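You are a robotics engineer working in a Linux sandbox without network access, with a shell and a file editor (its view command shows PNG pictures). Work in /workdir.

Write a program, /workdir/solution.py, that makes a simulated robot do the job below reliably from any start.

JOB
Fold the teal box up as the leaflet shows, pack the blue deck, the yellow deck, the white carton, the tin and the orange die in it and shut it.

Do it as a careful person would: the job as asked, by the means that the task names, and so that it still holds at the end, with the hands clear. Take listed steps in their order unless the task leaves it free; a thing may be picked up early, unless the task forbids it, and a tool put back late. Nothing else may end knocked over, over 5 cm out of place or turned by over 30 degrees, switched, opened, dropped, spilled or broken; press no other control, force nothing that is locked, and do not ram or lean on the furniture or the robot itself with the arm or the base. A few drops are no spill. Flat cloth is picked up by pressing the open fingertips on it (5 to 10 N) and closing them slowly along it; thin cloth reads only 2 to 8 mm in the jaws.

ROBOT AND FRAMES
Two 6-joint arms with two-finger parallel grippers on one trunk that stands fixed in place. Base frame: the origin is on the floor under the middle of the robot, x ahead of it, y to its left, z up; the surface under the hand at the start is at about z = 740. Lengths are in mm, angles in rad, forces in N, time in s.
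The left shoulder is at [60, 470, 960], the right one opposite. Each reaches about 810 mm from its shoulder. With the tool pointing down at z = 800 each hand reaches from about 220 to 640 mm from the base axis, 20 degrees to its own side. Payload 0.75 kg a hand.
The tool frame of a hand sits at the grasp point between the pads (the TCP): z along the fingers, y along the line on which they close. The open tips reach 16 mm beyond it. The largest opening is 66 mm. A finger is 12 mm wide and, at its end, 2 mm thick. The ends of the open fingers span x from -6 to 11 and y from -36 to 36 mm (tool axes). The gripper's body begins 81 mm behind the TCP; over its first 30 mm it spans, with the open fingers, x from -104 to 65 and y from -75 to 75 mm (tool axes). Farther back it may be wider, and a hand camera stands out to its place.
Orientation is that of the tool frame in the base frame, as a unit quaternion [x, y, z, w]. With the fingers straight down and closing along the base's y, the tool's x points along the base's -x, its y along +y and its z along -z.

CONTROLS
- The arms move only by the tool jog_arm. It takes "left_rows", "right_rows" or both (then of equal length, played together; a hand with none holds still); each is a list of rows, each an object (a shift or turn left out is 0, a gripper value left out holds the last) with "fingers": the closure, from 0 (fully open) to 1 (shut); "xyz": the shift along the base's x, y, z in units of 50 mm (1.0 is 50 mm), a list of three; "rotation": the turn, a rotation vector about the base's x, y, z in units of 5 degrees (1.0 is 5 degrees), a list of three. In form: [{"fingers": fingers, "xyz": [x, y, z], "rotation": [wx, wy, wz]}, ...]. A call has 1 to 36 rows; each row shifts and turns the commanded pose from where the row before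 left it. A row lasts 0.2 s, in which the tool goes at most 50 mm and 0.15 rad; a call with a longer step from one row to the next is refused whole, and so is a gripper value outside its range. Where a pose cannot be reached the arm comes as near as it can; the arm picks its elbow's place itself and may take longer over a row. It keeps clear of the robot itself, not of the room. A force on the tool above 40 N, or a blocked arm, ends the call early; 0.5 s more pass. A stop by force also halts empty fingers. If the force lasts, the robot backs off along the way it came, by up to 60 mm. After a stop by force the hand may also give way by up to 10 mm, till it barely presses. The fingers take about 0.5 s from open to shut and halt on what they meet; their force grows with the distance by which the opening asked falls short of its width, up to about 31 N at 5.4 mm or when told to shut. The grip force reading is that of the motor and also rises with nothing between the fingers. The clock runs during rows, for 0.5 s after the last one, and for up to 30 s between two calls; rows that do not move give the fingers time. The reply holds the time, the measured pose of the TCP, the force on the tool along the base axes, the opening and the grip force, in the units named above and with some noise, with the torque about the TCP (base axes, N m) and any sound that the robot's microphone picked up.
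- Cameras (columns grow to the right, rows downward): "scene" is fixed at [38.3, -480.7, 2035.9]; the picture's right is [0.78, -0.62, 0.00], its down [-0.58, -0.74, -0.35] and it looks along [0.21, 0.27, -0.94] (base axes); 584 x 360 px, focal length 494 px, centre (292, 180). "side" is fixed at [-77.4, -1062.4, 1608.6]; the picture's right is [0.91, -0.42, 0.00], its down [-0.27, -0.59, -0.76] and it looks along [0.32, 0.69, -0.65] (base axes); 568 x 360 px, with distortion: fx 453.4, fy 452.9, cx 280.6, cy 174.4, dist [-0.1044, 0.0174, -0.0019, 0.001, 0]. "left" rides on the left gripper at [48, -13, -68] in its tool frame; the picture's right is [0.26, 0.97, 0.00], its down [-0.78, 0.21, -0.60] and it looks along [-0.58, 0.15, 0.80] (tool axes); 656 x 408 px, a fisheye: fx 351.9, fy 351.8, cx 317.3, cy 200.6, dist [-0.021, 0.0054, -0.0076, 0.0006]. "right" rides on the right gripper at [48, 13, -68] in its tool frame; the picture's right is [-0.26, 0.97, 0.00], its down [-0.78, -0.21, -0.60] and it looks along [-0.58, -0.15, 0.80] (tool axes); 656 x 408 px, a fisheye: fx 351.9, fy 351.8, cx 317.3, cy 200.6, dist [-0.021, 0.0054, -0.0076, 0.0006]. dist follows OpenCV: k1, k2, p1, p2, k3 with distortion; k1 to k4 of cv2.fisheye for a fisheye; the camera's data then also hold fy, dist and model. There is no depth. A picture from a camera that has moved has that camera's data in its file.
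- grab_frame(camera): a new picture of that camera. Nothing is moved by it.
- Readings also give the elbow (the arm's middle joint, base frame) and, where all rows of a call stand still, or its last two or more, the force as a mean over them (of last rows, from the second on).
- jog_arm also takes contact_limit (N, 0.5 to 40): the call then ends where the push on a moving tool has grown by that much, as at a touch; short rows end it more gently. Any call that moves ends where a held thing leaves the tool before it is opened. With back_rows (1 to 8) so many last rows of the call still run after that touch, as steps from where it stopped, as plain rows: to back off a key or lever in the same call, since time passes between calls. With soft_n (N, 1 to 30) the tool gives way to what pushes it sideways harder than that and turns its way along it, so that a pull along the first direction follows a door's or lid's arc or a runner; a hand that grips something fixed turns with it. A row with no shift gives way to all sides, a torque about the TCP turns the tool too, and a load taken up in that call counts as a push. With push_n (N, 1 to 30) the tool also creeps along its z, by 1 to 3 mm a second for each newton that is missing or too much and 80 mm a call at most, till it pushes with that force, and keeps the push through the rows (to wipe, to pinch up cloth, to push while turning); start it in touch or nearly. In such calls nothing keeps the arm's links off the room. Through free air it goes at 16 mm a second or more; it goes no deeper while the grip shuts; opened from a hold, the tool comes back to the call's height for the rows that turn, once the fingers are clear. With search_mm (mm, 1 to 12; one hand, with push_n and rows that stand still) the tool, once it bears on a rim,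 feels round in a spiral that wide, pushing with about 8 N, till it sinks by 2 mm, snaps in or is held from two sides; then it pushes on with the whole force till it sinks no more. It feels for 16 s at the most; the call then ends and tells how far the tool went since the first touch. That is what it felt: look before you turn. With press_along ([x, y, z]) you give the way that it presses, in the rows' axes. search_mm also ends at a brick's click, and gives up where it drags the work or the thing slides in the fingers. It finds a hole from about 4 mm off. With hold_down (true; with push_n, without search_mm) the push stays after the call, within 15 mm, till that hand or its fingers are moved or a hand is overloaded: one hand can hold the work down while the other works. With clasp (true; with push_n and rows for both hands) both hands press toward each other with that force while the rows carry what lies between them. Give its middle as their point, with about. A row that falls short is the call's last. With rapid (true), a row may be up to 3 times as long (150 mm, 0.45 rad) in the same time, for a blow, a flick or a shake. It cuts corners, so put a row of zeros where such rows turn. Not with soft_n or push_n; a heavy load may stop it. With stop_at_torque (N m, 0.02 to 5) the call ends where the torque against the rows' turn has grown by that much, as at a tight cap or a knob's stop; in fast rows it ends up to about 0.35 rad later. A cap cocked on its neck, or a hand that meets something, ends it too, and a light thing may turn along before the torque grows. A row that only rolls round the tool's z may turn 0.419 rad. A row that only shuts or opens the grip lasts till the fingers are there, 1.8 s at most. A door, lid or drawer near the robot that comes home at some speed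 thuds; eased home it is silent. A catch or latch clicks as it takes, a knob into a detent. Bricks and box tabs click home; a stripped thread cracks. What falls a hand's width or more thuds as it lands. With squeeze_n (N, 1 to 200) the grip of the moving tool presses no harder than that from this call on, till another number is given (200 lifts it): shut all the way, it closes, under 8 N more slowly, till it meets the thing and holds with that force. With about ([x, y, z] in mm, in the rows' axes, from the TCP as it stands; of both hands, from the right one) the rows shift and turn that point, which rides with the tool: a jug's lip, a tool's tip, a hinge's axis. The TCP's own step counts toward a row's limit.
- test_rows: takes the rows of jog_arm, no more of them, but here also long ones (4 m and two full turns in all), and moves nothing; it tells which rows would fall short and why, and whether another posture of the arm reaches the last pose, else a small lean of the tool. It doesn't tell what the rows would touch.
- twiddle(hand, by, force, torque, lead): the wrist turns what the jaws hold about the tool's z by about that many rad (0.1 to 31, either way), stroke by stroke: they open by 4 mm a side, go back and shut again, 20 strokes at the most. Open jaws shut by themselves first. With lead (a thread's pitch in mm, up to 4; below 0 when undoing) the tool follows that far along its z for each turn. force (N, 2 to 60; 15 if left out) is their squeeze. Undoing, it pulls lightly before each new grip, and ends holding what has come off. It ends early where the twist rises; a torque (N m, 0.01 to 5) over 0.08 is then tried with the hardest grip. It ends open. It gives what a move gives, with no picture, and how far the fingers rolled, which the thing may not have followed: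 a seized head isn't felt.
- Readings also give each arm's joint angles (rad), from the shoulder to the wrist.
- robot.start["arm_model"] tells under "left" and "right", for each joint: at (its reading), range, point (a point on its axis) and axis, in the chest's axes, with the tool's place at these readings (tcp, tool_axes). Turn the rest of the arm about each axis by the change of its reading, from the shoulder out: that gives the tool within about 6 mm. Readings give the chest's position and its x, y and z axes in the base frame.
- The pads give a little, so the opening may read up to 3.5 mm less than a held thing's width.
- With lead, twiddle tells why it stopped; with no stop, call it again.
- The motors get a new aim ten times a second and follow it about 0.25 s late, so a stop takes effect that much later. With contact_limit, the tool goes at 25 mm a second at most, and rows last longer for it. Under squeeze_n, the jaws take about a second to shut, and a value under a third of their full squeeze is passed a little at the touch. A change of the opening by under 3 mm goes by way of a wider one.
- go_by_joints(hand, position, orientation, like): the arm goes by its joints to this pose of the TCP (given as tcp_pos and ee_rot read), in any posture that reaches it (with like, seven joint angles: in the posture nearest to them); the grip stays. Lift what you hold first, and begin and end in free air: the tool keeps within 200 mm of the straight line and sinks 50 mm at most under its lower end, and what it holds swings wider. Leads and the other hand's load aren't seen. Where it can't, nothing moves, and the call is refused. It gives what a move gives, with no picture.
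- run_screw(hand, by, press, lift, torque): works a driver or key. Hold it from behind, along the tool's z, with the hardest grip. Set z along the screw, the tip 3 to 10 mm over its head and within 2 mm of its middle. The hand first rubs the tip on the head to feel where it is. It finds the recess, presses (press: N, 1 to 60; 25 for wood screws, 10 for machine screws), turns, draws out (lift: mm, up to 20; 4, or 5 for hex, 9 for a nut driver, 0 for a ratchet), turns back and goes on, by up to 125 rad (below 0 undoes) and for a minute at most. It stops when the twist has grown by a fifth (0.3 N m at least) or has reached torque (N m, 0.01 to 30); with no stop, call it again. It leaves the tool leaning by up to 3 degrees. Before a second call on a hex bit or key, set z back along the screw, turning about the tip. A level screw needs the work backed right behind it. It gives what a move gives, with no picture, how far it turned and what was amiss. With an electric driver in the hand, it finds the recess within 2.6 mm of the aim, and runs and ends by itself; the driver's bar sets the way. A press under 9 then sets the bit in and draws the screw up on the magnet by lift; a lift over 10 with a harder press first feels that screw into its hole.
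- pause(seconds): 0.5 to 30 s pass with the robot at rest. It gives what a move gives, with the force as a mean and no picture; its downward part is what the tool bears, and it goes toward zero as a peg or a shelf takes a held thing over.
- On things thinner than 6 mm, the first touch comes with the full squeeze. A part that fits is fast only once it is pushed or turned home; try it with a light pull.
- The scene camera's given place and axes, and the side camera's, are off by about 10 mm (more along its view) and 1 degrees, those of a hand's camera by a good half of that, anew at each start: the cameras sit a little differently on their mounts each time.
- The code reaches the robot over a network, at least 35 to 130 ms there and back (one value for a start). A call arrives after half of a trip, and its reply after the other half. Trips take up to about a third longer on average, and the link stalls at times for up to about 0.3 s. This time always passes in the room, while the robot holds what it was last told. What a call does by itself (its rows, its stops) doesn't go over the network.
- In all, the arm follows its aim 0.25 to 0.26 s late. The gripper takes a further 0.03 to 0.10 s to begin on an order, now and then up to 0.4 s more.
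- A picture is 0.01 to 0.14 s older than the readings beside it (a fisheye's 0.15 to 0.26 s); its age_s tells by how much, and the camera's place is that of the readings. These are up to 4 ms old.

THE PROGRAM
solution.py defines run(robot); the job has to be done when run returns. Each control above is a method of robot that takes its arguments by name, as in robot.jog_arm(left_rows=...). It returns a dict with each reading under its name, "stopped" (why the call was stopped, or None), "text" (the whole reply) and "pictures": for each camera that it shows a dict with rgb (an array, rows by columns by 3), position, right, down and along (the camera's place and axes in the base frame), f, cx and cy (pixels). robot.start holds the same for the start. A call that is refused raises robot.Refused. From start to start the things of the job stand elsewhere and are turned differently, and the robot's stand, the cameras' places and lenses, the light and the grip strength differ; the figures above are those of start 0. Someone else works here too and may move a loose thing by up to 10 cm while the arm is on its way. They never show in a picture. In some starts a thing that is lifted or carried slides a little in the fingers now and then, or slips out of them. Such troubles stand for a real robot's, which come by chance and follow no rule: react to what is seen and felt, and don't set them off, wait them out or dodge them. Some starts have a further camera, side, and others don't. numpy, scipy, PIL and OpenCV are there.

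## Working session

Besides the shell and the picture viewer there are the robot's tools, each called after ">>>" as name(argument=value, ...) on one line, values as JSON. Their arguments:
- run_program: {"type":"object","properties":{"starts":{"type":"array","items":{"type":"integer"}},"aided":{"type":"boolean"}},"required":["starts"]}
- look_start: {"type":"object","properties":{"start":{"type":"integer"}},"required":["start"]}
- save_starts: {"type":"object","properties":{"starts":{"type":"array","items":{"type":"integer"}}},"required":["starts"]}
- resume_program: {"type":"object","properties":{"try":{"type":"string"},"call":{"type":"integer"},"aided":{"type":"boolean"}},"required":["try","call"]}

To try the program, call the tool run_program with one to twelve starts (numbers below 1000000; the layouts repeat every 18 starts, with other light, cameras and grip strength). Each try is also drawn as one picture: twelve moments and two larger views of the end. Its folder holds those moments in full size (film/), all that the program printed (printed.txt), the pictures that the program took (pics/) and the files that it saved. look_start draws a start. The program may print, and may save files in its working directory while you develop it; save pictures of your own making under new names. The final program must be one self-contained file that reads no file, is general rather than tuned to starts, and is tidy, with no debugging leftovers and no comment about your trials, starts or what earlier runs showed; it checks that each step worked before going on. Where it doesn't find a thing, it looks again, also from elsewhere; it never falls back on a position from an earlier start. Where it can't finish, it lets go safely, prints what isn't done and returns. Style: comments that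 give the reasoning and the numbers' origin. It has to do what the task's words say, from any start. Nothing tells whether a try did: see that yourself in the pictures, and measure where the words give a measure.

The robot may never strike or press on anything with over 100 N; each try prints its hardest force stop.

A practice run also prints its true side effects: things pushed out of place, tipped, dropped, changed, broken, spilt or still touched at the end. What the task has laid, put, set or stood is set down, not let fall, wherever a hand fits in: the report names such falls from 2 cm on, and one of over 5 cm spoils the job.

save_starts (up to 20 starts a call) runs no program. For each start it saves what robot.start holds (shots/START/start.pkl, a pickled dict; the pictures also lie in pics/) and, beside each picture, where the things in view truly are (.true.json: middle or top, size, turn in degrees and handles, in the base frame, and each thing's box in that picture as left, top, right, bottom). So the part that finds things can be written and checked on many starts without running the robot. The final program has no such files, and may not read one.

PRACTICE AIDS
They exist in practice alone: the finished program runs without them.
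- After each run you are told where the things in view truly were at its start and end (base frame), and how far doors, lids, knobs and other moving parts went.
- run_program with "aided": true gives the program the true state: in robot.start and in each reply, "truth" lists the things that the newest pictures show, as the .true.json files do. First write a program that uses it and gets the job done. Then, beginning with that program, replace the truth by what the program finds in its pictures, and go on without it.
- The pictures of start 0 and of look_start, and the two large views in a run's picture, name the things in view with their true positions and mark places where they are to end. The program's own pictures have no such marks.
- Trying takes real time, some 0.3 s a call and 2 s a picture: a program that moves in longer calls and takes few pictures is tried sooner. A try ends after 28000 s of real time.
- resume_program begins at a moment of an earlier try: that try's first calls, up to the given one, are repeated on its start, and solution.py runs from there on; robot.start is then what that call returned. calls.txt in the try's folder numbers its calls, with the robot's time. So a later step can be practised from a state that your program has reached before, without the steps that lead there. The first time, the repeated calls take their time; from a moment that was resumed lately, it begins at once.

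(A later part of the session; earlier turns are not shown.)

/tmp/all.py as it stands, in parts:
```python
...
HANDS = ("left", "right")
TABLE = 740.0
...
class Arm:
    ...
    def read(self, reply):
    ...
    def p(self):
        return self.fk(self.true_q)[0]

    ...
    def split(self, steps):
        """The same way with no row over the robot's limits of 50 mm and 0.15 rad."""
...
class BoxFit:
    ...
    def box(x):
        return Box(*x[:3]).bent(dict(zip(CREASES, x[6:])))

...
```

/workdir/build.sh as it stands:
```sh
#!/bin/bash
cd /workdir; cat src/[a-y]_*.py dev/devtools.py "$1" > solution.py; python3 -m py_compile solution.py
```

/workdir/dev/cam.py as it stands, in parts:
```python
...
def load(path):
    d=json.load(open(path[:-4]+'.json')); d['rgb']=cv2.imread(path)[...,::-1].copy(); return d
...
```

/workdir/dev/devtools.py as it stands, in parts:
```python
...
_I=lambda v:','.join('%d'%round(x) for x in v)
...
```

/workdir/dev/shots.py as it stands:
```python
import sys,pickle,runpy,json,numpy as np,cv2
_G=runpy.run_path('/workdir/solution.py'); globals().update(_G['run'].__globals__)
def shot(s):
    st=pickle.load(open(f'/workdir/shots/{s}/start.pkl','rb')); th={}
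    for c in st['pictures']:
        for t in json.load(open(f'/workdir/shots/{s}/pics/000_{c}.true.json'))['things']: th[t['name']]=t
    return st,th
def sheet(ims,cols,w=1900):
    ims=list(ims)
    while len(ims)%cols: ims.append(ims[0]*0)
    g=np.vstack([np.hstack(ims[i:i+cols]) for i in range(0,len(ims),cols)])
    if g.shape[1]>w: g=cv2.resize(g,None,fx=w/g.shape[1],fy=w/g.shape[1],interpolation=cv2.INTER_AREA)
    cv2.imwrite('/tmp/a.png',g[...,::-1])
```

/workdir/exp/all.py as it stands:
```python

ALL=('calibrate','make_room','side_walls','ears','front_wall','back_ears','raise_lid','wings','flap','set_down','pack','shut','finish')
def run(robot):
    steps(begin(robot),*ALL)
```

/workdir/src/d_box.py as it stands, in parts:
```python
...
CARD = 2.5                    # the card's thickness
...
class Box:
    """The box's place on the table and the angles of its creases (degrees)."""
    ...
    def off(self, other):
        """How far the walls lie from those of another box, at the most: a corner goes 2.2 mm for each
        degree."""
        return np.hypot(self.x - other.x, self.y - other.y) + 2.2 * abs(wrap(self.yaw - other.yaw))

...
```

```bash
cd /workdir; ./build.sh exp/all.py; cp solution.py /tmp/devsol.py; cp dev/solution_077.py solution.py; sed -i "s#runpy.run_path('/workdir/solution.py')#runpy.run_path('/workdir/dev/devsol.py')#" dev/shots.py; cp /tmp/devsol.py dev/devsol.py; grep -n "solution.py" dev/mock.py; grep -n "self.see(" src/*.py; grep -n "def off" -A5 src/d_box.py; cat > /tmp/r.py <<'E'
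exec(open('/workdir/dev/shots.py').read())
import glob,os
H=[]
for run in sorted(glob.glob('/workdir/runs/07[5689]_*')):
    if not os.path.exists(run+'/ck_pack.pkl'): continue
    n0,_,j0=pickle.load(open(run+'/ck_set_down.pkl','rb')); n1,_,j=pickle.load(open(run+'/ck_pack.pkl','rb'))
    place=Box(j.near_x,min(j.board_edge-102,-60),0)
    log,views=pickle.load(open(run+'/log.pkl','rb'))
    L=[l for l in log if n0<l[0]<=n1 and l[1]=='jog_arm']; hs=[]
    for a,b in zip(L,L[1:]):
        for h in HANDS:
            if a[3][h+'_grasp_force']>15 and b[3][h+'_grasp_force']<5 and a[3][h+'_opening']>15:
                arm=j.rig.arms[h]; arm.read(a[3]); t=min(j.things,key=lambda t:abs(t.size[0]-2-arm.opening))
                hs.append('%s%+.0f'%(t.name.split()[-1][:2],arm.p[2]-TABLE-CARD-t.size[2]+13))
    print(os.path.basename(run),'off %.0f %.0f yaw %.1f'%(j0.box.off(place),j.box.off(place),j.box.yaw),_I(j.box.place-place.place),*hs)
E
python3 /tmp/r.py
```

```text
4:G=runpy.run_path(os.environ.get('SOL','/workdir/solution.py')); G=G['run'].__globals__
src/f_watch.py:181:            if self.see(hand, moved, hints, unsure):
src/f_watch.py:193:            if not self.see(hand, (6, 2.5)):
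src/h_job.py:245:        if not self.see("right", (12, 3)):
src/h_job.py:378:        self.see("left", (6, 2.5))
src/h_job.py:387:        if not self.see("left"):
src/h_job.py:440:        if not self.see("left"):
src/h_job.py:726:            self.see(hand)
src/h_job.py:738:        self.see(hand)
91:    def off(self, other):
92-        """How far the walls lie from those of another box, at the most: a corner goes 2.2 mm for each
93-        degree."""
94-        return np.hypot(self.x - other.x, self.y - other.y) + 2.2 * abs(wrap(self.yaw - other.yaw))
95-
96-    def holding(self, name, x, y, along, side, opening=0.0, step=5.0):
075_start1002 off 5 1 yaw -0.1 -1,0,0 de+2 de+2 ca+3 ti-1 di-2
075_start1022 off 4 3 yaw -0.4 -1,2,0 de+0 de+3 ca-1 ti+0 di-1
075_start131 off 9 9 yaw 1.6 4,-4,2 de+2 de+10 de-0 ca-3 ti-1 di-1
075_start218 off 4 4 yaw -0.3 2,3,0 de+1 de+1 ca+3 ti+1 di-1
075_start23 off 8 7 yaw 0.6 4,5,1 de+3 de-1 ca+19 ca-4 ti-0 di-1
075_start333 off 10 8 yaw -1.2 -4,3,-1 de+1 de+3 ca+0 ti-2 di-1
075_start900 off 6 3 yaw 0.2 1,2,0 de-1 de+3 ca-0 ti-1 di-0
075_start919 off 4 3 yaw -0.7 -1,2,-1 de-2 de+1 ca-1 ti-1 di-0
075_start939 off 3 6 yaw -1.2 2,3,-1 de+0 de+1 ca+0 ti+2 di-3
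075_start979 off 8 3 yaw -0.4 3,0,0 de-0 de+0 ca-0 ti-1 di-0
076_start1086 off 5 2 yaw -0.0 -1,1,0 de+0 de-2 ca-1 ti-2 di-2
076_start1097 off 7 6 yaw -0.9 1,4,-1 de+0 de+0 ca-0 ti+0 di-1
076_start1100 off 4 3 yaw -0.1 2,2,0 de+3 de+3 ca+3 ti-0 di-1
076_start1103 off 12 9 yaw -0.3 9,0,0 de+3 de+1 ca-0 ti+1 di-1
076_start1113 off 2 4 yaw 0.4 -2,2,0 de-1 de-2 ca-1 ti-3 di-0
076_start1130 off 8 5 yaw 0.5 4,0,1 de+3 de+1 ca-1 ti+0 di-3
076_start1150 off 7 10 yaw -1.1 7,0,-1 de+2 de-0 ca+0 ti+1 di-2
076_start1162 off 8 6 yaw -0.1 6,-2,0 de+1 de+5 ca-1 ti-1 di+1
076_start1174 off 6 6 yaw -1.0 -3,-2,-1 de-1 de-3 ca-3 ti-2 di-3
076_start1188 off 10 11 yaw -0.6 10,2,-1 de-1 de-1 ca-2 ti-2 di-1
076_start1215 off 5 4 yaw -0.2 -3,2,0 de-1 de-2 ca-1 ti-2 di-4
076_start1236 off 4 1 yaw 0.1 1,0,0 de-1 de+1 ca+1 ti+0 di-2
078_start2081 off 5 1 yaw -0.1 1,0,0 de+2 de+2 ca-0 ti-1 di-2
078_start3001 off 5 5 yaw -0.9 3,1,-1 de+0 de-1 ca-1 ti-1 di-2
078_start3002 off 4 6 yaw -0.1 -6,0,0 de+0 de+1 ca-1 ti+0 di-3
078_start3003 off 7 5 yaw -0.6 -3,2,-1 de-3 de-2 ca-1 ti-2 di-3
078_start3004 off 8 4 yaw 0.1 4,-2,0 de+2 de+1 ca+2 ti-0 di-3
078_start3006 off 8 11 yaw -1.1 7,4,-1 de-6 de-1 de-5 ca-1 ti-3 di-2
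078_start3007 off 5 2 yaw -0.1 1,1,0 de+1 de+4 ca-2 ti-1 di-1
078_start3009 off 4 7 yaw -0.9 -5,1,-1 de+1 de+1 ca-1 ti+0 di-1
078_start3010 off 1 3 yaw -0.7 0,-2,-1 de-4 de-4 ca-2 ti-3 di-5
079_start2081 off 6 4 yaw -0.3 -1,3,0 de+1 de+1 ca+0 ti-1 di+2
079_start3002 off 3 5 yaw -0.3 0,-5,0 de+2 de+2 ca-3 ti+0 di-4
079_start3007 off 9 6 yaw 0.3 5,2,0 de-1 de-0 ca-1 ti-2 di+0
079_start3996 off 4 4 yaw -0.6 -2,1,-1 de+3 de+1 ca+1 ti-0 di-1
079_start4019 off 9 8 yaw -0.7 6,2,-1 de+2 de+1 ca-3 ti-2 di-2
079_start4039 off 3 4 yaw 0.3 -4,0,0 de+2 de+1 ca+0 ti+1 di-2
079_start4059 off 5 5 yaw -0.6 -3,2,-1 de+2 de-0 ca+2 ti-1 di-2
079_start4080 off 7 4 yaw 0.4 1,3,0 de-0 de+0 ca-2 ti-1 di-2
079_start4099 off 5 7 yaw -0.2 7,2,0 de-1 de-1 ca-1 ti-3 di-2
079_start4118 off 7 6 yaw -0.2 -5,0,0 de+0 de+1 ca-2 ti-0 di-2
079_start4138 off 5 27 yaw 2.0 8,-21,2 de+5 de+7 ca+4 ti+7 di-2
079_start4157 off 9 7 yaw -0.5 -5,2,-1 de-2 de-0 ca-1 ti-2 di-2
```

```bash
cd /workdir; ls; wc -l src/*.py solution.py; ls runs | tail -5
```

```text
__pycache__
build.sh
dev
exp
final.sh
pics
runs
shots
solution.py
src
start0
   133 src/a_base.py
   233 src/b_arm.py
   144 src/c_rig.py
   100 src/d_box.py
   396 src/e_see.py
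   232 src/f_watch.py
   271 src/g_fold.py
   913 src/h_job.py
  2382 solution.py
  4804 total
079_start4080
079_start4099
079_start4118
079_start4138
079_start4157
```

```bash
cd /workdir; cat src/h_job.py | sed -n 1,330p
```

```text
# ---------------------------------------------------------------- holding and moving the box

class Handling(Watch):
    """Makes room on the table, holds and carries the box, and recovers from a failed step."""

    grip = None           # by which a hand holds the box
    load = None           # the hand that carries a thing, and the way to put that back
    board_home = None     # where the board was, if it had to be moved

    @property
    def near_x(self):
        """The nearest place for the folded box: the hands keep off the robot's stand, and the box's
        middle stays well on the table."""
        return max(350, self.table_edge + 60)

    @property
    def blank_y(self):
        """The place for the blank. It ends 175 mm from its middle, and a finger needs 40 mm more."""
        return min(self.board_edge - 215, -175)

    @property
    def front_place(self):
        """The place at which the left hand reaches the front wall best, with the board clear of it."""
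        return 388, min(self.board_edge - 122, -100), 0

    @property
    def gape(self):
        """How far the lid stands open, in degrees."""
        return 180 - self.box.angle["back"] - self.box.angle["lid"]

    def front_cut(self, x, lean=0):
        return Section(self.box, x, END_Y, (0, 1), (-1, 0), lean)

    def back_cut(self, x):
        return Section(self.box, x, -END_Y, (0, -1), (-1, 0))

    def stand_off(self, hand):
        """Takes a hand away from over the box, to its own side."""
        s = SIDE[hand]
        if s * self.box.local(self.rig.arms[hand].p)[1] < 220:
            self.go(hand, [Pose(self.box.at(-20, s * 260, 230), self.box.R @ tool((0, -0.55 * s, -1), EY), OPEN)])

    def take_hold(self, hand, spots, place, later=lambda grip: []):
        """Pinches a wall at the first of these spots from which the later poses are in reach too,
        and carries the box to a place."""
        for _ in range(3):
            if not self.grip:
                grips = (Grip(self.rig, hand, self.box, *spot) for spot in spots)
                ways = ((g, [g.pose(60), g.pose(), g.pose(box=Box(*place)), *later(g)]) for g in grips)
                self.grip = first(self.rig.arms[hand], ways)
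                self.grip.take()
            if self.grip.holds:
                self.grip.carry(*place)
                self.box = self.box.moved(*place)
            if self.grip.holds:
                return self.grip
            self.release()
            self.survey(hand)
        raise Failed("the box can't be held")

    def release(self):
        """Sets the box down, if a hand still holds it, and lets go of it."""
        grip, self.grip = self.grip, None
        if grip:
            if grip.holds:
                self.rig.move(grip.hand, [grip.pose()])
            let_go(self.rig, grip.hand, 75, 44)

    def square(self, x):
        """Sets the loose box straight, by whichever side wall is in reach."""
        spots = [(s * SIDE_X, -10, camera, -camera * lean)
                 for lean in (0, 15, 25, 35) for s in (1, -1) for camera in (-1, 1)]
        self.take_hold("right", spots, (x, self.blank_y, 0))
        self.release()
        self.survey("right", moved=(12, 4))

    def hold_side(self, *places):
        """The right hand takes the near side wall and carries the box to the first of these places.
        It leans to the back, which leaves the front to the left hand."""
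        def take():
            return self.take_hold("right", [(-SIDE_X, -30, 1, lean) for lean in (-34, -38, -30, -15)], places[0],
                                  lambda grip: [grip.cut(Box(*place)).holding(78, 13) for place in places])
        try:
            return take()
        except OutOfReach:
            self.square(395)
            return take()

    def hold_front(self, *place):
        """The left hand takes the front wall, above the things if any are packed, and carries the
        box to a place."""
        self.stand_off("right")
        tips = 33 if any(thing.packed for thing in self.things) else 14
        return self.take_hold("left", [(-45, 78, -1, lean, tips) for lean in (10, 18, 25)], place)

    def pin(self, along=(0.25, -0.4, -1), look=False):
        """The left fingertips press on the top of the front wall, which is 7 mm wide."""
        def way():
            ways = [[Pose(self.box.at(-30, 78, z), self.box.R @ tool(along, k * EX), opening, -push * EZ, step)
                     for z, opening, push, step in ((80, OPEN * look, 0, 30), (50, 0, 0, 8), (45, 0, 22, 1.5))]
                    for k in (1, -1)]
            return first(self.left, ((w, w) for w in ways))
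        for _ in range(3):
            if look:
                self.approach("left", lambda: way()[0])
            self.go("left", way()[:2], within=2)
            self.rig.move("left", way()[2:], rest=3)
            self.note("left")
            # Beside the wall, the push of 22 N would take them down to about 23 mm.
            if self.box.local(self.left.p)[2] > 33:
                return
            back_off(self.rig, "left")
            look = True
        raise Failed("the fingertips slide off the front wall")

    def shove(self, hand, start, end, z):
        """Pushes something away from the hand's side with both open fingertips, from their
        leading edge at start to end. At z = 0 they press lightly on the table, so as not to ride up."""
        ahead = -SIDE[hand] * EY
        back = end - 15 * ahead[:2]
        path = (start, 70, 30), (start, 6, 12), (start, 0, 2), (end, 0, 6), (back, 4, 8), (back, 70, 20)
        ways = [[Pose(vec(*p, TABLE + z + up + TIP_HALF * sind(lean)) - TIP_HALF * ahead,
                      tool(sind(lean) * ahead - cosd(lean) * EZ, k * EX), OPEN, -6 * EZ * (z + up == 0), step)
                 for p, up, step in path] for lean in (15, 25, 35, 45) for k in (1, -1)]
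        way = first(self.rig.arms[hand], ((w, w) for w in ways))
        self.go(hand, way[:2], within=1.5)
        self.rig.move(hand, way[2:])

    def make_room(self):
        """The left arm reaches the front wall only with the box at y = -140 or so at the farthest.
        A board that lies in the way of that is pushed aside for the time being."""
        for _ in range(3):
            if self.board_edge < -15:
                middle = self.board.mean(0)
                self.board_home = middle if self.board_home is None else self.board_home
                self.shove("right", vec(middle[0], self.board_edge - 20), vec(middle[0] - 10, 32), 0)
                self.map_table()
        if self.board_edge < -15:
            raise Failed("the board would not slide aside")

    def put_board_back(self):
        """To within 25 mm, half of what is allowed. The shut box is pushed out of its way first."""
        for _ in range(4):
            self.map_board()
            shift = self.board_home - self.board.mean(0)
            if np.linalg.norm(shift) < 25:
                return
            front, edge = self.box.at(0, END_Y)[:2], self.board_edge + shift[1]
            if front[1] > edge - 10:
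                self.shove("left", front + (0, 20), vec(front[0], edge - 20), 22)
                self.box = self.box.moved(self.box.x, edge - 20 - END_Y, self.box.yaw)
                self.survey("left")
            far = self.board[np.argsort(self.board[:, 1])[2:]].mean(0)
            self.shove("left", far + (0, 20), far + shift, 0)
        raise Failed("the board would not slide back")

    def put_back(self):
        """Sets the thing in the hand down where it was taken from."""
        (hand, way), self.load = self.load, None
        arm = self.rig.arms[hand]
        top = arm.fk(arm.raised(arm.true_q, way[0].p[2]))[0]
        self.rig.move(hand, [Pose(top, arm.R, step=10), *way], loaded=True, rest=2)

    def withdraw(self):
        """Sets down what is held, and takes both hands off the work."""
        if self.load:
            with suppress(Failed):
                self.put_back()
        for hand, arm in self.rig.arms.items():
            if arm.p[2] < TABLE + 220 and not (self.grip and self.grip.hand == hand):
                back_off(self.rig, hand)
        with suppress(Failed):
            self.release()

    def attempt(self, step, creases):
        """Does a step. Where it fails, the hands let go, the box is measured afresh with the
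        creases that the step works on in doubt, and the step goes on from what is seen."""
        for tries in range(3):
            try:
                if tries and creases:
                    self.stand_off("left")
                    self.expect({name: (self.box.angle[name], 25) for name in creases})
                    self.survey("right", (0, -60, 30), (40, 15))
                return step(self)
            except Failed as trouble:
                dbg('RETRY', trouble, '\n')
                reason = trouble
                self.withdraw()
        raise reason


# ---------------------------------------------------------------- the leaflet's pictures 2 to 6

class Walls(Handling):
    """Side walls up, ears in, and the front wall rolled over them till its tabs click in."""

    def slide(self, x, y):
        """Drags the flat blank under the open fingertips. They hold better on the card than it
        does on the table; the 12 mm more make up for what the soft arm trails."""
        def ways():
            far = vec(x, y) + 12 * unit(vec(x, y) - self.box.place[:2])
            for lean in (0, 15, 25, 35):
                for outward, camera in (((1, 0), (0, -1)), ((0, 1), (-1, 0))):
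                    start, end = (Section(box, 0, -40, outward, camera, lean)
                                  for box in (self.box, self.box.moved(*far, self.box.yaw)))
                    poses = [start.pose(0, 70, 0, OPEN, step=30), start.pose(0, 10, 0, OPEN, step=12),
                             start.pose(0, CARD, 0, OPEN, push=12, step=1.5),
                             end.pose(0, CARD, 0, OPEN, push=12, step=6)]
                    yield poses, poses
        self.approach("right", lambda: first(self.right, ways())[0])
        poses = first(self.right, ways())
        self.rig.go("right", poses[:2], within=2)
        self.rig.move("right", poses[2:3], rest=2)
        self.rig.move("right", poses[3:], rest=3)
        let_go(self.rig, "right", 70)
        self.box = self.box.moved(x, y, self.box.yaw)
        self.survey("right")

    def lever_cut(self, s):
        """A plane across side wall s in which the right hand can do a Lever's first and last poses."""
        def ways():
            for lean, y, camera in product((0, 12, 20), (-10, -30, 15, -45, 40), (-1, 1)):
                cut = Section(self.box, s * SIDE_X, y, (s, 0), (0, camera), -camera * lean)
                yield cut, [cut.pose(54, 70, -4, OPEN, 1), cut.pose(54, -8, -4, OPEN, 1),
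                            cut.pose(-34, 0, 38, 30, -1), cut.pose(-34, 0, 38, 12, -1)]
        return first(self.right, ways())

    def lever(self, s, firm):
        """One go at a side wall, of the kind that its present angle calls for."""
        name = f"side{s}"
        rest, lever = self.box.angle[name], Lever(self.rig, "right", self.lever_cut(s), WALL)
        # After a slip, as after a good stroke, the next picture tells how far the wall has got.
        with suppress(Slipped):
            if rest < 10 and firm:
                dbg('firm')
                lever.wrench(29 + 3 * s)
            elif rest < 19:
                lever.prise(rest)
            else:
                lever.turn_over(rest)
        let_go(self.rig, "right", 70)
        self.expect({name: (rest + (5 if rest < 10 and firm else 20 if rest < 19 else 35), 20)})
        if not self.see("right", (12, 3)):
            self.survey("right")

    def roll_wall(self, s, place):
        """Pinches a half raised side wall, carries the blank to a place by it, and bends the wall to
        143 degrees against the table, from which it springs back to about 80."""
        rig, name = self.rig, f"side{s}"
        start = max(self.box.angle[name], 75)

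        def arc(grip, angles, box=None):
            return [grip.cut(box).holding(a, 17, 0, 1) for a in angles]
        grips = [Grip(rig, "right", self.box, s * SIDE_X, y, camera, -camera * lean)
                 for lean, y, camera in product((0, 15, 25), (-10, -35), (-1, 1))]
        ways = ((g, [g.cut().holding(start, 75), *arc(g, (start, 90)), *arc(g, (90, 143), Box(*place))]) for g in grips)
        grip = first(self.right, ways)
        cut = grip.cut()
        self.go("right", [cut.holding(start, 70, 50, step=30), cut.holding(start, 17, 50, 1, 12)], within=2.5)
        rig.move("right", arc(grip, [start]), rest=3, squeeze_n=200)
        if grip.holds:
            grip.carry(*place)
            rig.move("right", arc(grip, (100, 115, 130, 143)), rest=22)
            rig.move("right", arc(grip, (125, 105, 88)))
        let_go(rig, "right", 70, 46)
        self.box = grip.box
        self.expect({name: (80, 20)})
        self.survey("right", moved=(12, 4))

    def side_wall(self, s, place):
        def hover():
            return self.lever_cut(s).pose(WALL + 5, 70, -4, OPEN, 1, step=30)
        name = f"side{s}"
        self.approach("right", hover)
        for k in range(14):
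            if self.box.angle[name] < 50:
                # Each stroke draws the blank along, and any nearer the tilted hand would meet the stand.
                if self.box.x < 335:
                    self.slide(368, self.box.y)
                    self.approach("right", hover)
                # Some edges slip off in the gentle stroke and some in the firm one, so they take turns.
                self.lever(s, firm=k % 2 == (s < 0))
            else:
                self.roll_wall(s, place)
                if self.box.angle[name] > 70 and self.box.off(Box(*place)) < 40:
                    return
        raise Failed("a side wall would not stay up")

    def side_walls(self):
        """The far wall is first. By it the blank is set square, with the near wall's edge (140 mm
        from the middle) and room for a fingertip on the table."""
        for _ in range(3):
            # Beyond 520 mm from the shoulder the hand can't stand upright at the far edge.
            if np.linalg.norm((self.box.at(SIDE_X, 0) - self.right.shoulder)[:2]) > 520:
                self.slide(368, min(self.box.y, self.blank_y - 5))
        self.side_wall(1, (max(397, self.table_edge + 155), self.blank_y, 0))
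        self.side_wall(-1, (382, self.blank_y, 0))

    def roll_ear(self, s, end, latched):
        """Pinches an ear from above and swings it round its crease. The loose box follows part of
        the way; once the front wall is latched and held, an ear can be bent farther."""
        rig, box, name = self.rig, self.box, ear_name(s, end)
        most, r, low = (160, 38, 20) if latched else (140, 32, 17)

        def pose(side, angle, up=low, opening=0.0, step=5.0):
            # An ear past the square stands on the floor, and so holds its wall at about 82 degrees.
            wall = 89 if latched else np.interp(angle, (30, 90), (89, 82))
            return box.bent({name: angle, f"side{s}": wall}).holding(
                name, s * (SIDE_X + up), end * (EAR_Y + r), (-s, 0), side, opening, step)
        now = box.angle[name]
        angles = np.linspace(now, most, 7)
        side = first(self.right, ((k, [pose(k, a) for a in angles]) for k in (1, -1)))
        self.go("right", [pose(side, now, 70, 40), pose(side, now, low, 40, 12)], within=2)
        rig.move("right", [pose(side, now)], rest=3, squeeze_n=200)
        rig.move("right", [pose(side, a, step=5 if a < 115 else 0.8) for a in angles], rest=15)
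        self.note("right")
        # The ear is led back to where it stays by itself, or it would kick the box as the jaws open.
        free = 0.58 * most
        rig.move("right", [pose(side, 110), pose(side, free), *[pose(side, free, opening=30)] * 2,
                           pose(side, free, 70, 30, 15)])
        self.expect({name: (max(now, 55), 20)})
        self.survey("right", (s * 30, end * 30, 20), (4, 2) if latched else (20, 8))

    def ear(self, s, end, least, latched=False):
        name = ear_name(s, end)
        for _ in range(4):
            if self.box.angle[name] < least:
                # The gripper's body swings out some 100 mm beyond the crease. It is to stay over the
```

```bash
cd /workdir; sed -n 330,640p src/h_job.py
```

```text
                # The gripper's body swings out some 100 mm beyond the crease. It is to stay over the
                # near part of the table, where the blank lay and nothing else stands.
                if not latched and self.box.at(s * SIDE_X, end * EAR_Y)[0] > 495:
                    self.square(378)
                try:
                    self.roll_ear(s, end, latched)
                except OutOfReach:
                    if latched:
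                        raise
                    self.square(395 - 12 * s)
        if self.box.angle[name] < least - 12:
            raise Failed("an ear would not stay folded")

    def ears(self):
        """From about 60 degrees on, the rising front wall pushes an ear home instead of jamming on it."""
        self.ear(1, 1, 62)
        ears = [(1, -1), (-1, -1), (-1, 1)]
        while ears:
            # The loose box turns along with an ear, so the next one is to turn it back.
            ears.sort(key=lambda ear: ear[0] * ear[1] * self.box.yaw)
            self.ear(*ears.pop(0), 62)

    def raise_front(self):
        """The right hand lifts the box, so that a left finger gets under the flat front wall, and
        then holds it down. The finger sweeps the wall upright and bends its top over the ears."""
        rig, left, end = self.rig, self.left, self.front_place
        grip = self.hold_side((max(395, self.table_edge + 112), min(self.board_edge - 215, -165), 0), end)

        def outer(u, z, tilt=-40, opening=OPEN, step=5, lean=0):
            return self.front_cut(-55, lean).pose(u, z, tilt, opening, 1, step=step)
        # Flat, the wall with its top and the inner wall ends at u = 94.
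        self.approach("left", lambda: outer(100, 90, step=30))
        grip.hold(32)
        rig.go("left", [outer(100, 70, step=30), outer(100, 18, step=12)], within=2.5)
        rig.move("left", [outer(88, 8), outer(70, 7)])
        # The side wall leans in meanwhile, so that its ear passes inside the front wall's end.
        grip.wall = 78
        grip.hold(push=15, step=3)
        rig.move("left", [outer(70 * cosd(a), 70 * sind(a)) for a in (10, 25, 40, 55, 70)])
        self.note("left")
        # With the wall up, both hands take the box toward the left arm, which the rest needs.
        grip.hold(push=4)
        self.box = grip.box = self.box.moved(*end)
        rig.play({"left": left.plan([outer(8, 72, opening=40, step=6, lean=10)]),
                  "right": self.right.plan([grip.pose(push=4, step=6)])})
        grip.wall = 89
        grip.hold(push=20)
        self.expect({"front": (72, 9), "top": (12, 8), "inner": (0, 3), "front ear1": (85, 5), "front ear-1": (88, 5)})
        self.see("left", (6, 2.5))
        # An arc of 30 mm round the wall's top.
        arc = [outer(-3.5 - 30 * sind(a), 47 + 30 * cosd(a), -40 + a / 9, 32, 3, 10) for a in (0, 20, 40, 60, 80, 90)]
        rig.move("left", arc, rest=8)
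        self.note("left")
        rig.move("left", [outer(-20, 75, -32, 32, lean=10), outer(35, 105, -30, 20, 15, 10),
                          outer(70, 110, -30, OPEN, 15, 10)])
        self.expect({"front": (51, 20), "top": (34, 12), "inner": (2, 4),
                     "front ear1": (82, 5), "front ear-1": (86, 5)})
        if not self.see("left"):
            self.survey("left")

    def roll_over(self):
        """The left hand's outer finger keeps the front wall upright while its inner one folds the
        inner wall down. The jaws then squeeze the two together, and the tabs are pushed into their slots."""
        rig, cut, clicks = self.rig, self.front_cut(-52, 10), self.rig.clicks

        def inner(u, z, tilt, opening, down=0, inward=0, step=4):
            return cut.pose(u, z, tilt, opening, -1, push=down, inward=inward, step=step)
        if self.box.angle["inner"] < 30:
            # The shut fingers sweep the wall up again, and open as the inner one passes over its top.
            rig.go("left", [inner(70, 95, -25, 0, step=10), inner(65, 52, -25, 0, step=10)])
            sweep = (50, -25, 0), (62, -30, 0), (75, -38, 28), (90, -44, 56)
            rig.move("left", [inner(73 * cosd(a), 73 * sind(a), tilt, opening) for a, tilt, opening in sweep])
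            rig.move("left", [inner(-24, 69, -46, 60, inward=2)])
        else:
            # A wall that has sprung out again is curled already, so the outer finger takes it from below.
            front = self.box.angle["front"]
            rig.go("left", [cut.pose(WALL * cosd(front) + 9, z, -42, 62, 1, step=15)
                            for z in (70, max(14, WALL * sind(front) - 14))])
            rig.move("left", [cut.pose(2 + 25 * cosd(a), 25 * sind(a), -42, 62, 1, inward=2, step=4)
                              for a in (35, 55, 75, 88)])
        rig.move("left", [inner(-35, 55, -42, 56, 5)], squeeze_n=25)
        # As the hand rights itself, the opening keeps the outer fingertip on the wall's face (u = 2.5).
        fold = (-37, 38, -24, 8), (-32, 25, -10, 7), (-27, 14, -2, 7), (-26, 3, 0, 10)
        rig.move("left", [inner(u, z, tilt, (2.5 - u) / cosd(tilt), down, step=3) for u, z, tilt, down in fold], rest=2)
        for _ in range(3):
            rig.move("left", [inner(-26, 3, 0, 28, 4), inner(-17, 3, 0, 18, 2, step=2), inner(-8, 6, 0, 9, step=1.5),
                              inner(-5, 9, 0, 3, step=1)], rest=3, squeeze_n=200)
            self.note("left")
            # The double wall is 9.5 mm thick. Over 13 mm, the inner wall's edge is caught on the floor.
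            if self.left.opening < 13:
                break
            rig.move("left", [inner(-29, 10, 0, 31), inner(-29, 3, 0, 31, 10, step=2)], rest=2)
        # Under a light squeeze the pads slide down the wall and drag its tabs home: one click for each.
        for k, squeeze in enumerate((6, 6, 8, 4.5, 10)):
            if rig.clicks < clicks + 2 and self.left.opening < 13:
                if k:
                    rig.move("left", [inner(-10, 4, 0, 13, step=1), inner(-10, 13, 0, 13, step=2),
                                      inner(-5, 13, 0, 3, step=1)], rest=3, squeeze_n=200)
                rig.move("left", [inner(-5, 9, 0, 3)] * 3 + [inner(-5, 3, 0, 3, 10 + 1.5 * squeeze, step=0.5)],
                         rest=3, squeeze_n=squeeze)
                self.note("left")
        rig.move("left", [cut.pose(-3.5, 6, 0, 30)] * 2, squeeze_n=200)
        self.check_front()

    def check_front(self):
        """Lets go of the front wall and looks whether it stays latched or springs out."""
        cut = self.front_cut(-52, 10)
        self.rig.move("left", [cut.pose(-3.5, 60, -8, 36, step=15), cut.pose(0, 100, -15, OPEN, step=15)])
        self.expect({"front": (89, 8), "top": (83, 8), "inner": (96, 8), "front ear1": (87, 3), "front ear-1": (88, 3),
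                     "side1": (89, 3), "side-1": (89, 2)}, {"front": 48, "top": 54, "inner": 60, "side1": 83})
        if not self.see("left"):
            self.survey("left")

    def front_wall(self):
        """Done when the wall has been pressed home, and either both tabs have clicked or it is seen to stay."""
        rig, clicks, pressed = self.rig, self.rig.clicks, False
        for _ in range(8):
            if self.box.angle["front"] < 22:
                self.release()
                self.raise_front()
            elif not self.grip:
                self.hold_side(self.front_place).hold(push=20)
                self.survey("left", (0, 60, 20), (10, 3))
            elif self.box.angle["front"] < 75:
                self.roll_over()
                pressed = False
            else:
                self.pin()
                if rig.clicks >= clicks + 2 or pressed:
                    self.release()
                    # Latched, these angles are fixed by the blank's own measures.
                    self.expect({"front": (89.5, 0.3), "top": (83, 0.3), "inner": (96, 0.3), "front ear1": (89.5, 0.3),
                                 "front ear-1": (89.5, 0.3), "side1": (90.5, 1), "side-1": (89.5, 1)})
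                    return self.survey("right", (0, -30, 20), (6, 2))
                self.check_front()
                pressed = True
        raise Failed("the front wall would not roll over")

    def back_ears(self):
        """With the left hand still pinning the box, the back ears are bent till they stay square.
        Else they would spring the back wall, and with it the lid, open again."""
        if not self.left.push.any():
            self.hold_front(*self.front_place)
            self.release()
            self.pin(look=True)
            self.survey("right", (0, -30, 20), (10, 3))
        for s in (-1, 1):
            self.ear(s, -1, 85, True)
        let_go(self.rig, "left", 40, 0)


def ear_name(s, end):
    return f"{'front' if end > 0 else 'back'} ear{s}"


# ---------------------------------------------------------------- the leaflet's pictures 7 and 8

class Lid(Walls):
    """Back wall and lid up, wings and tuck flap in. The left hand holds the box down by its front wall."""

    def hold_for_lid(self, x=405):
        """At x = 405 the right hand gets at the near wing without meeting the robot's stand."""
        if not self.grip or abs(self.grip.box.x - x) > 10:
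            self.hold_front(x, min(self.board_edge - 115, -100), 0)
            if self.box.angle["back"] > 22:
                self.survey_lid()

    def survey_lid(self, x=0):
        self.grip.renew()
        self.survey("right", (x, -150, 70), (5, 2))

    def lift_lid(self):
        """As with the front wall, the box is lifted so that a finger gets under the lid, whose flap ends
        at u = 230. Swept past the upright, the back wall springs back to about 38 degrees."""
        rig, grip = self.rig, self.grip

        def outer(u, z, tilt=-48, step=8):
            return self.back_cut(-35).pose(u, z, tilt, OPEN, 1, step=step)

        def arc(*angles):
            return [outer(170 * cosd(a), 170 * sind(a), -35) for a in angles]
        self.approach("right", lambda: outer(243, 90, step=30))
        grip.hold(32)
        rig.go("right", [outer(243, 70, step=30), outer(243, 18, step=12)], within=2.5)
        rig.move("right", [outer(230, 7, step=5), outer(208, 7, step=5)])
        grip.hold(push=20, step=3)
        rig.move("right", [outer(208 * cosd(a), 208 * sind(a), np.interp(a, (20, 90), (-48, -25)))
                           for a in (10, 20, 30, 40)])
        rig.move("right", arc(55, 70, 85, 100, 105), rest=15)
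        self.note("right")
        rig.move("right", arc(90, 70, 50) + [outer(150, 140, -35), outer(190, 230, -35, 20)])
        self.expect({"back": (34, 15), "lid": (13, 8), "flap": (0, 3), "wing1": (0, 2), "wing-1": (0, 2)})
        self.survey_lid()

    def raise_lid(self):
        self.hold_for_lid()
        for _ in range(3):
            if self.box.angle["back"] <= 22:
                self.lift_lid()
        if self.box.angle["back"] <= 22:
            raise Failed("the back wall would not come up")

    def roll_wing(self, s):
        """Pinches a wing from the lid's free end and rolls it over to 130 degrees. The lid is swung
        up meanwhile, as the wrist can't turn so far about a low one."""
        rig, name = self.rig, f"wing{s}"
        back, lid = self.box.angle["back"], self.box.angle["lid"]
        # The angles of the wing, the back wall and the lid. It ends about where they stay by themselves.
        way = [(self.box.angle[name], back, lid), (35, (back + 70) / 2, lid), (70, 72, 12), (95, 87, 5),
               (130, 66, 8), (100, 55, 10), (68, 47, 11)]

        def pose(side, slant, angles, out=0.0, opening=0.0, step=5.0):
            along = vec(-s * sind(slant), cosd(slant))
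            return self.box.bent(dict(zip((name, "back", "lid"), angles))).holding(
                name, *(vec(s * (WING_X + 22), LID_Y - 113) - out * along), along, side, opening, step)
        # By choice the long side of the gripper's body is over the lid, not out beside the box.
        k = first(self.right, ((k, [pose(*k, way[0], 50)] + [pose(*k, w) for w in way])
                               for k in product((-s, s), (20, 14, 8, 0, -8))))
        self.go("right", [pose(*k, way[0], 50, 56, 30), pose(*k, way[0], 0, 56, 12)], within=2)
        rig.move("right", [pose(*k, way[0])], rest=3, squeeze_n=200)
        rig.move("right", [pose(*k, w) for w in way[1:4]], rest=10)
        rig.move("right", [pose(*k, way[4], step=3)], rest=15)
        self.note("right")
        rig.move("right", [pose(*k, w) for w in way[5:]] + [pose(*k, way[-1], 0, 30)] * 2
                 + [pose(*k, way[-1], 60, 30, 15)])
        self.expect({name: (55, 22), "back": (38, 5), "lid": (11, 4), "flap": (0, 4)})
        self.survey_lid(s * 40)

    def crease_wing(self, s, spot):
        """Squeezes a half folded wing nearly flat on the lid, after which it stays square. One finger
        is behind the lid, 33 mm from the crease; the other one takes the edge of the wing (36 mm wide)."""
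        rig, name = self.rig, f"wing{s}"
        R, t = self.box.frames()["lid"]
        rest = self.box.angle[name]

        def pose(side, tilt, span, ask=None, back=0.0, gap=0.0, step=3.0, out=0.0):
            across, outward = R @ vec(s * sind(tilt), 0, cosd(tilt)), R @ vec(s * cosd(tilt), 0, -sind(tilt))
            # A finger's side tapers by 11 degrees; so slanted, it lies along the crease.
            along = cosd(11) * R[:, 1] - sind(11) * outward
            corner = R @ vec(s * (WING_X - 33), LID_Y - 105 - back, -CARD / 2) + t
            return Pose(corner + (TIP_HALF + out) * outward + (span / 2 - gap) * across, tool(along, side * across),
                        span if ask is None else ask, step=step)

        def span(tilt):
            # The wing's edge stays on the same spot of the pad, so far from its inboard side.
            return 33 * sind(tilt) + np.sqrt(36 ** 2 - (33 * cosd(tilt) - spot) ** 2) + CARD / 2
        edge = vec(33 + 36 * cosd(rest), 36 * sind(rest))
        start = np.degrees(np.arctan2(*edge) - np.arcsin(spot / np.linalg.norm(edge)))
        tilts = np.linspace(start, 0, 6)
        gap = (OPEN - span(start)) / 2
        ways = {k: [pose(k, start, OPEN, None, back, gap - 3, step, 10) for back, step in ((100, 30), (0, 12))]
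                for k in (1, -1)}
        side = first(self.right, ((k, way + [pose(k, a, 40) for a in tilts]) for k, way in ways.items()))
        self.go("right", ways[side], within=2)
        # A light squeeze, while the hand rolls, lets the edge stick to the pad; the full one comes last.
        rig.move("right", [pose(side, start, OPEN, gap=gap), pose(side, start, span(start), 14)], rest=4, squeeze_n=14)
        dbg('crease', spot, '%.0f/%.0f' % (self.right.opening, span(start)))
        rig.move("right", [pose(side, a, span(a), 14) for a in tilts[1:]])
        dbg('%.0f/%.0f' % (self.right.opening, span(0)))
        rig.move("right", [pose(side, 0, 15, 14)], rest=10, squeeze_n=200)
        self.note("right")
        rig.move("right", [pose(side, 0, 56, gap=5), pose(side, 0, 56, None, 100, 5, 15)])
        self.expect({name: (85, 12), "back": (self.box.angle["back"], 4), "lid": (self.box.angle["lid"], 4)})
        self.survey_lid(s * 40)

    def wings(self):
        """Wings go in between the side walls by themselves only if they stand nearly square. For the
        far one the box is drawn near, which keeps the hand away from what stands beyond it."""
        for s, x in ((1, self.near_x), (-1, 405)):
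            # Where the edge slips off the pad, the next go puts it on another spot.
            for shift in (0, 0, -2, 2, -3.5, 3.5):
                if self.box.angle[f"wing{s}"] < 82:
                    self.hold_for_lid(x)
                    if self.box.angle[f"wing{s}"] < 55:
                        self.roll_wing(s)
                    else:
                        self.crease_wing(s, 8.5 + 1.7 * s + shift)
            if self.box.angle[f"wing{s}"] < 77:
                raise Failed("a wing of the lid would not stay folded")

    def roll_flap(self):
        """Pinches the tuck flap and rolls it to 105 degrees, with the lid lowered to 30 for the wrist's sake.
        It stays at about 55: left so, it presses on the front wall from inside and keeps the lid shut."""
        rig, box = self.rig, self.box

        def pose(side, low, angle, back=0.0, opening=0.0):
            bent = box.bent({"back": box.angle["back"] - low, "flap": angle})
            return bent.holding("flap", 0, FLAP_Y - 12 - back, (0, 1), side, opening, 6)
        low, now = box.angle["back"] + box.angle["lid"] - 30, box.angle["flap"]
        way = [(0, now), (low / 2, max(now, 30)), (low, 70), (low, 105)]
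        side = first(self.right, ((k, [pose(k, *w) for w in way]) for k in (1, -1)))
        self.go("right", [pose(side, 0, now, 60, 50), pose(side, 0, now, 0, 50)], within=2)
        rig.move("right", [pose(side, 0, now)], rest=3, squeeze_n=200)
        rig.move("right", [pose(side, *w) for w in way], rest=10)
        self.note("right")
        rig.move("right", [pose(side, low, 65), pose(side, 0, 58), *[pose(side, 0, 58, 0, 30)] * 2,
                           pose(side, 0, 58, 60, 30)])
        self.expect({"flap": (45, 20), "back": (32, 5), "lid": (13, 4)})
        self.survey_lid()

    def flap(self):
        self.hold_for_lid()
        for _ in range(3):
            self.roll_flap()
            if self.box.angle["flap"] > 42:
                return
        raise Failed("the tuck flap would not stay folded")


# ---------------------------------------------------------------- packing and shutting
```

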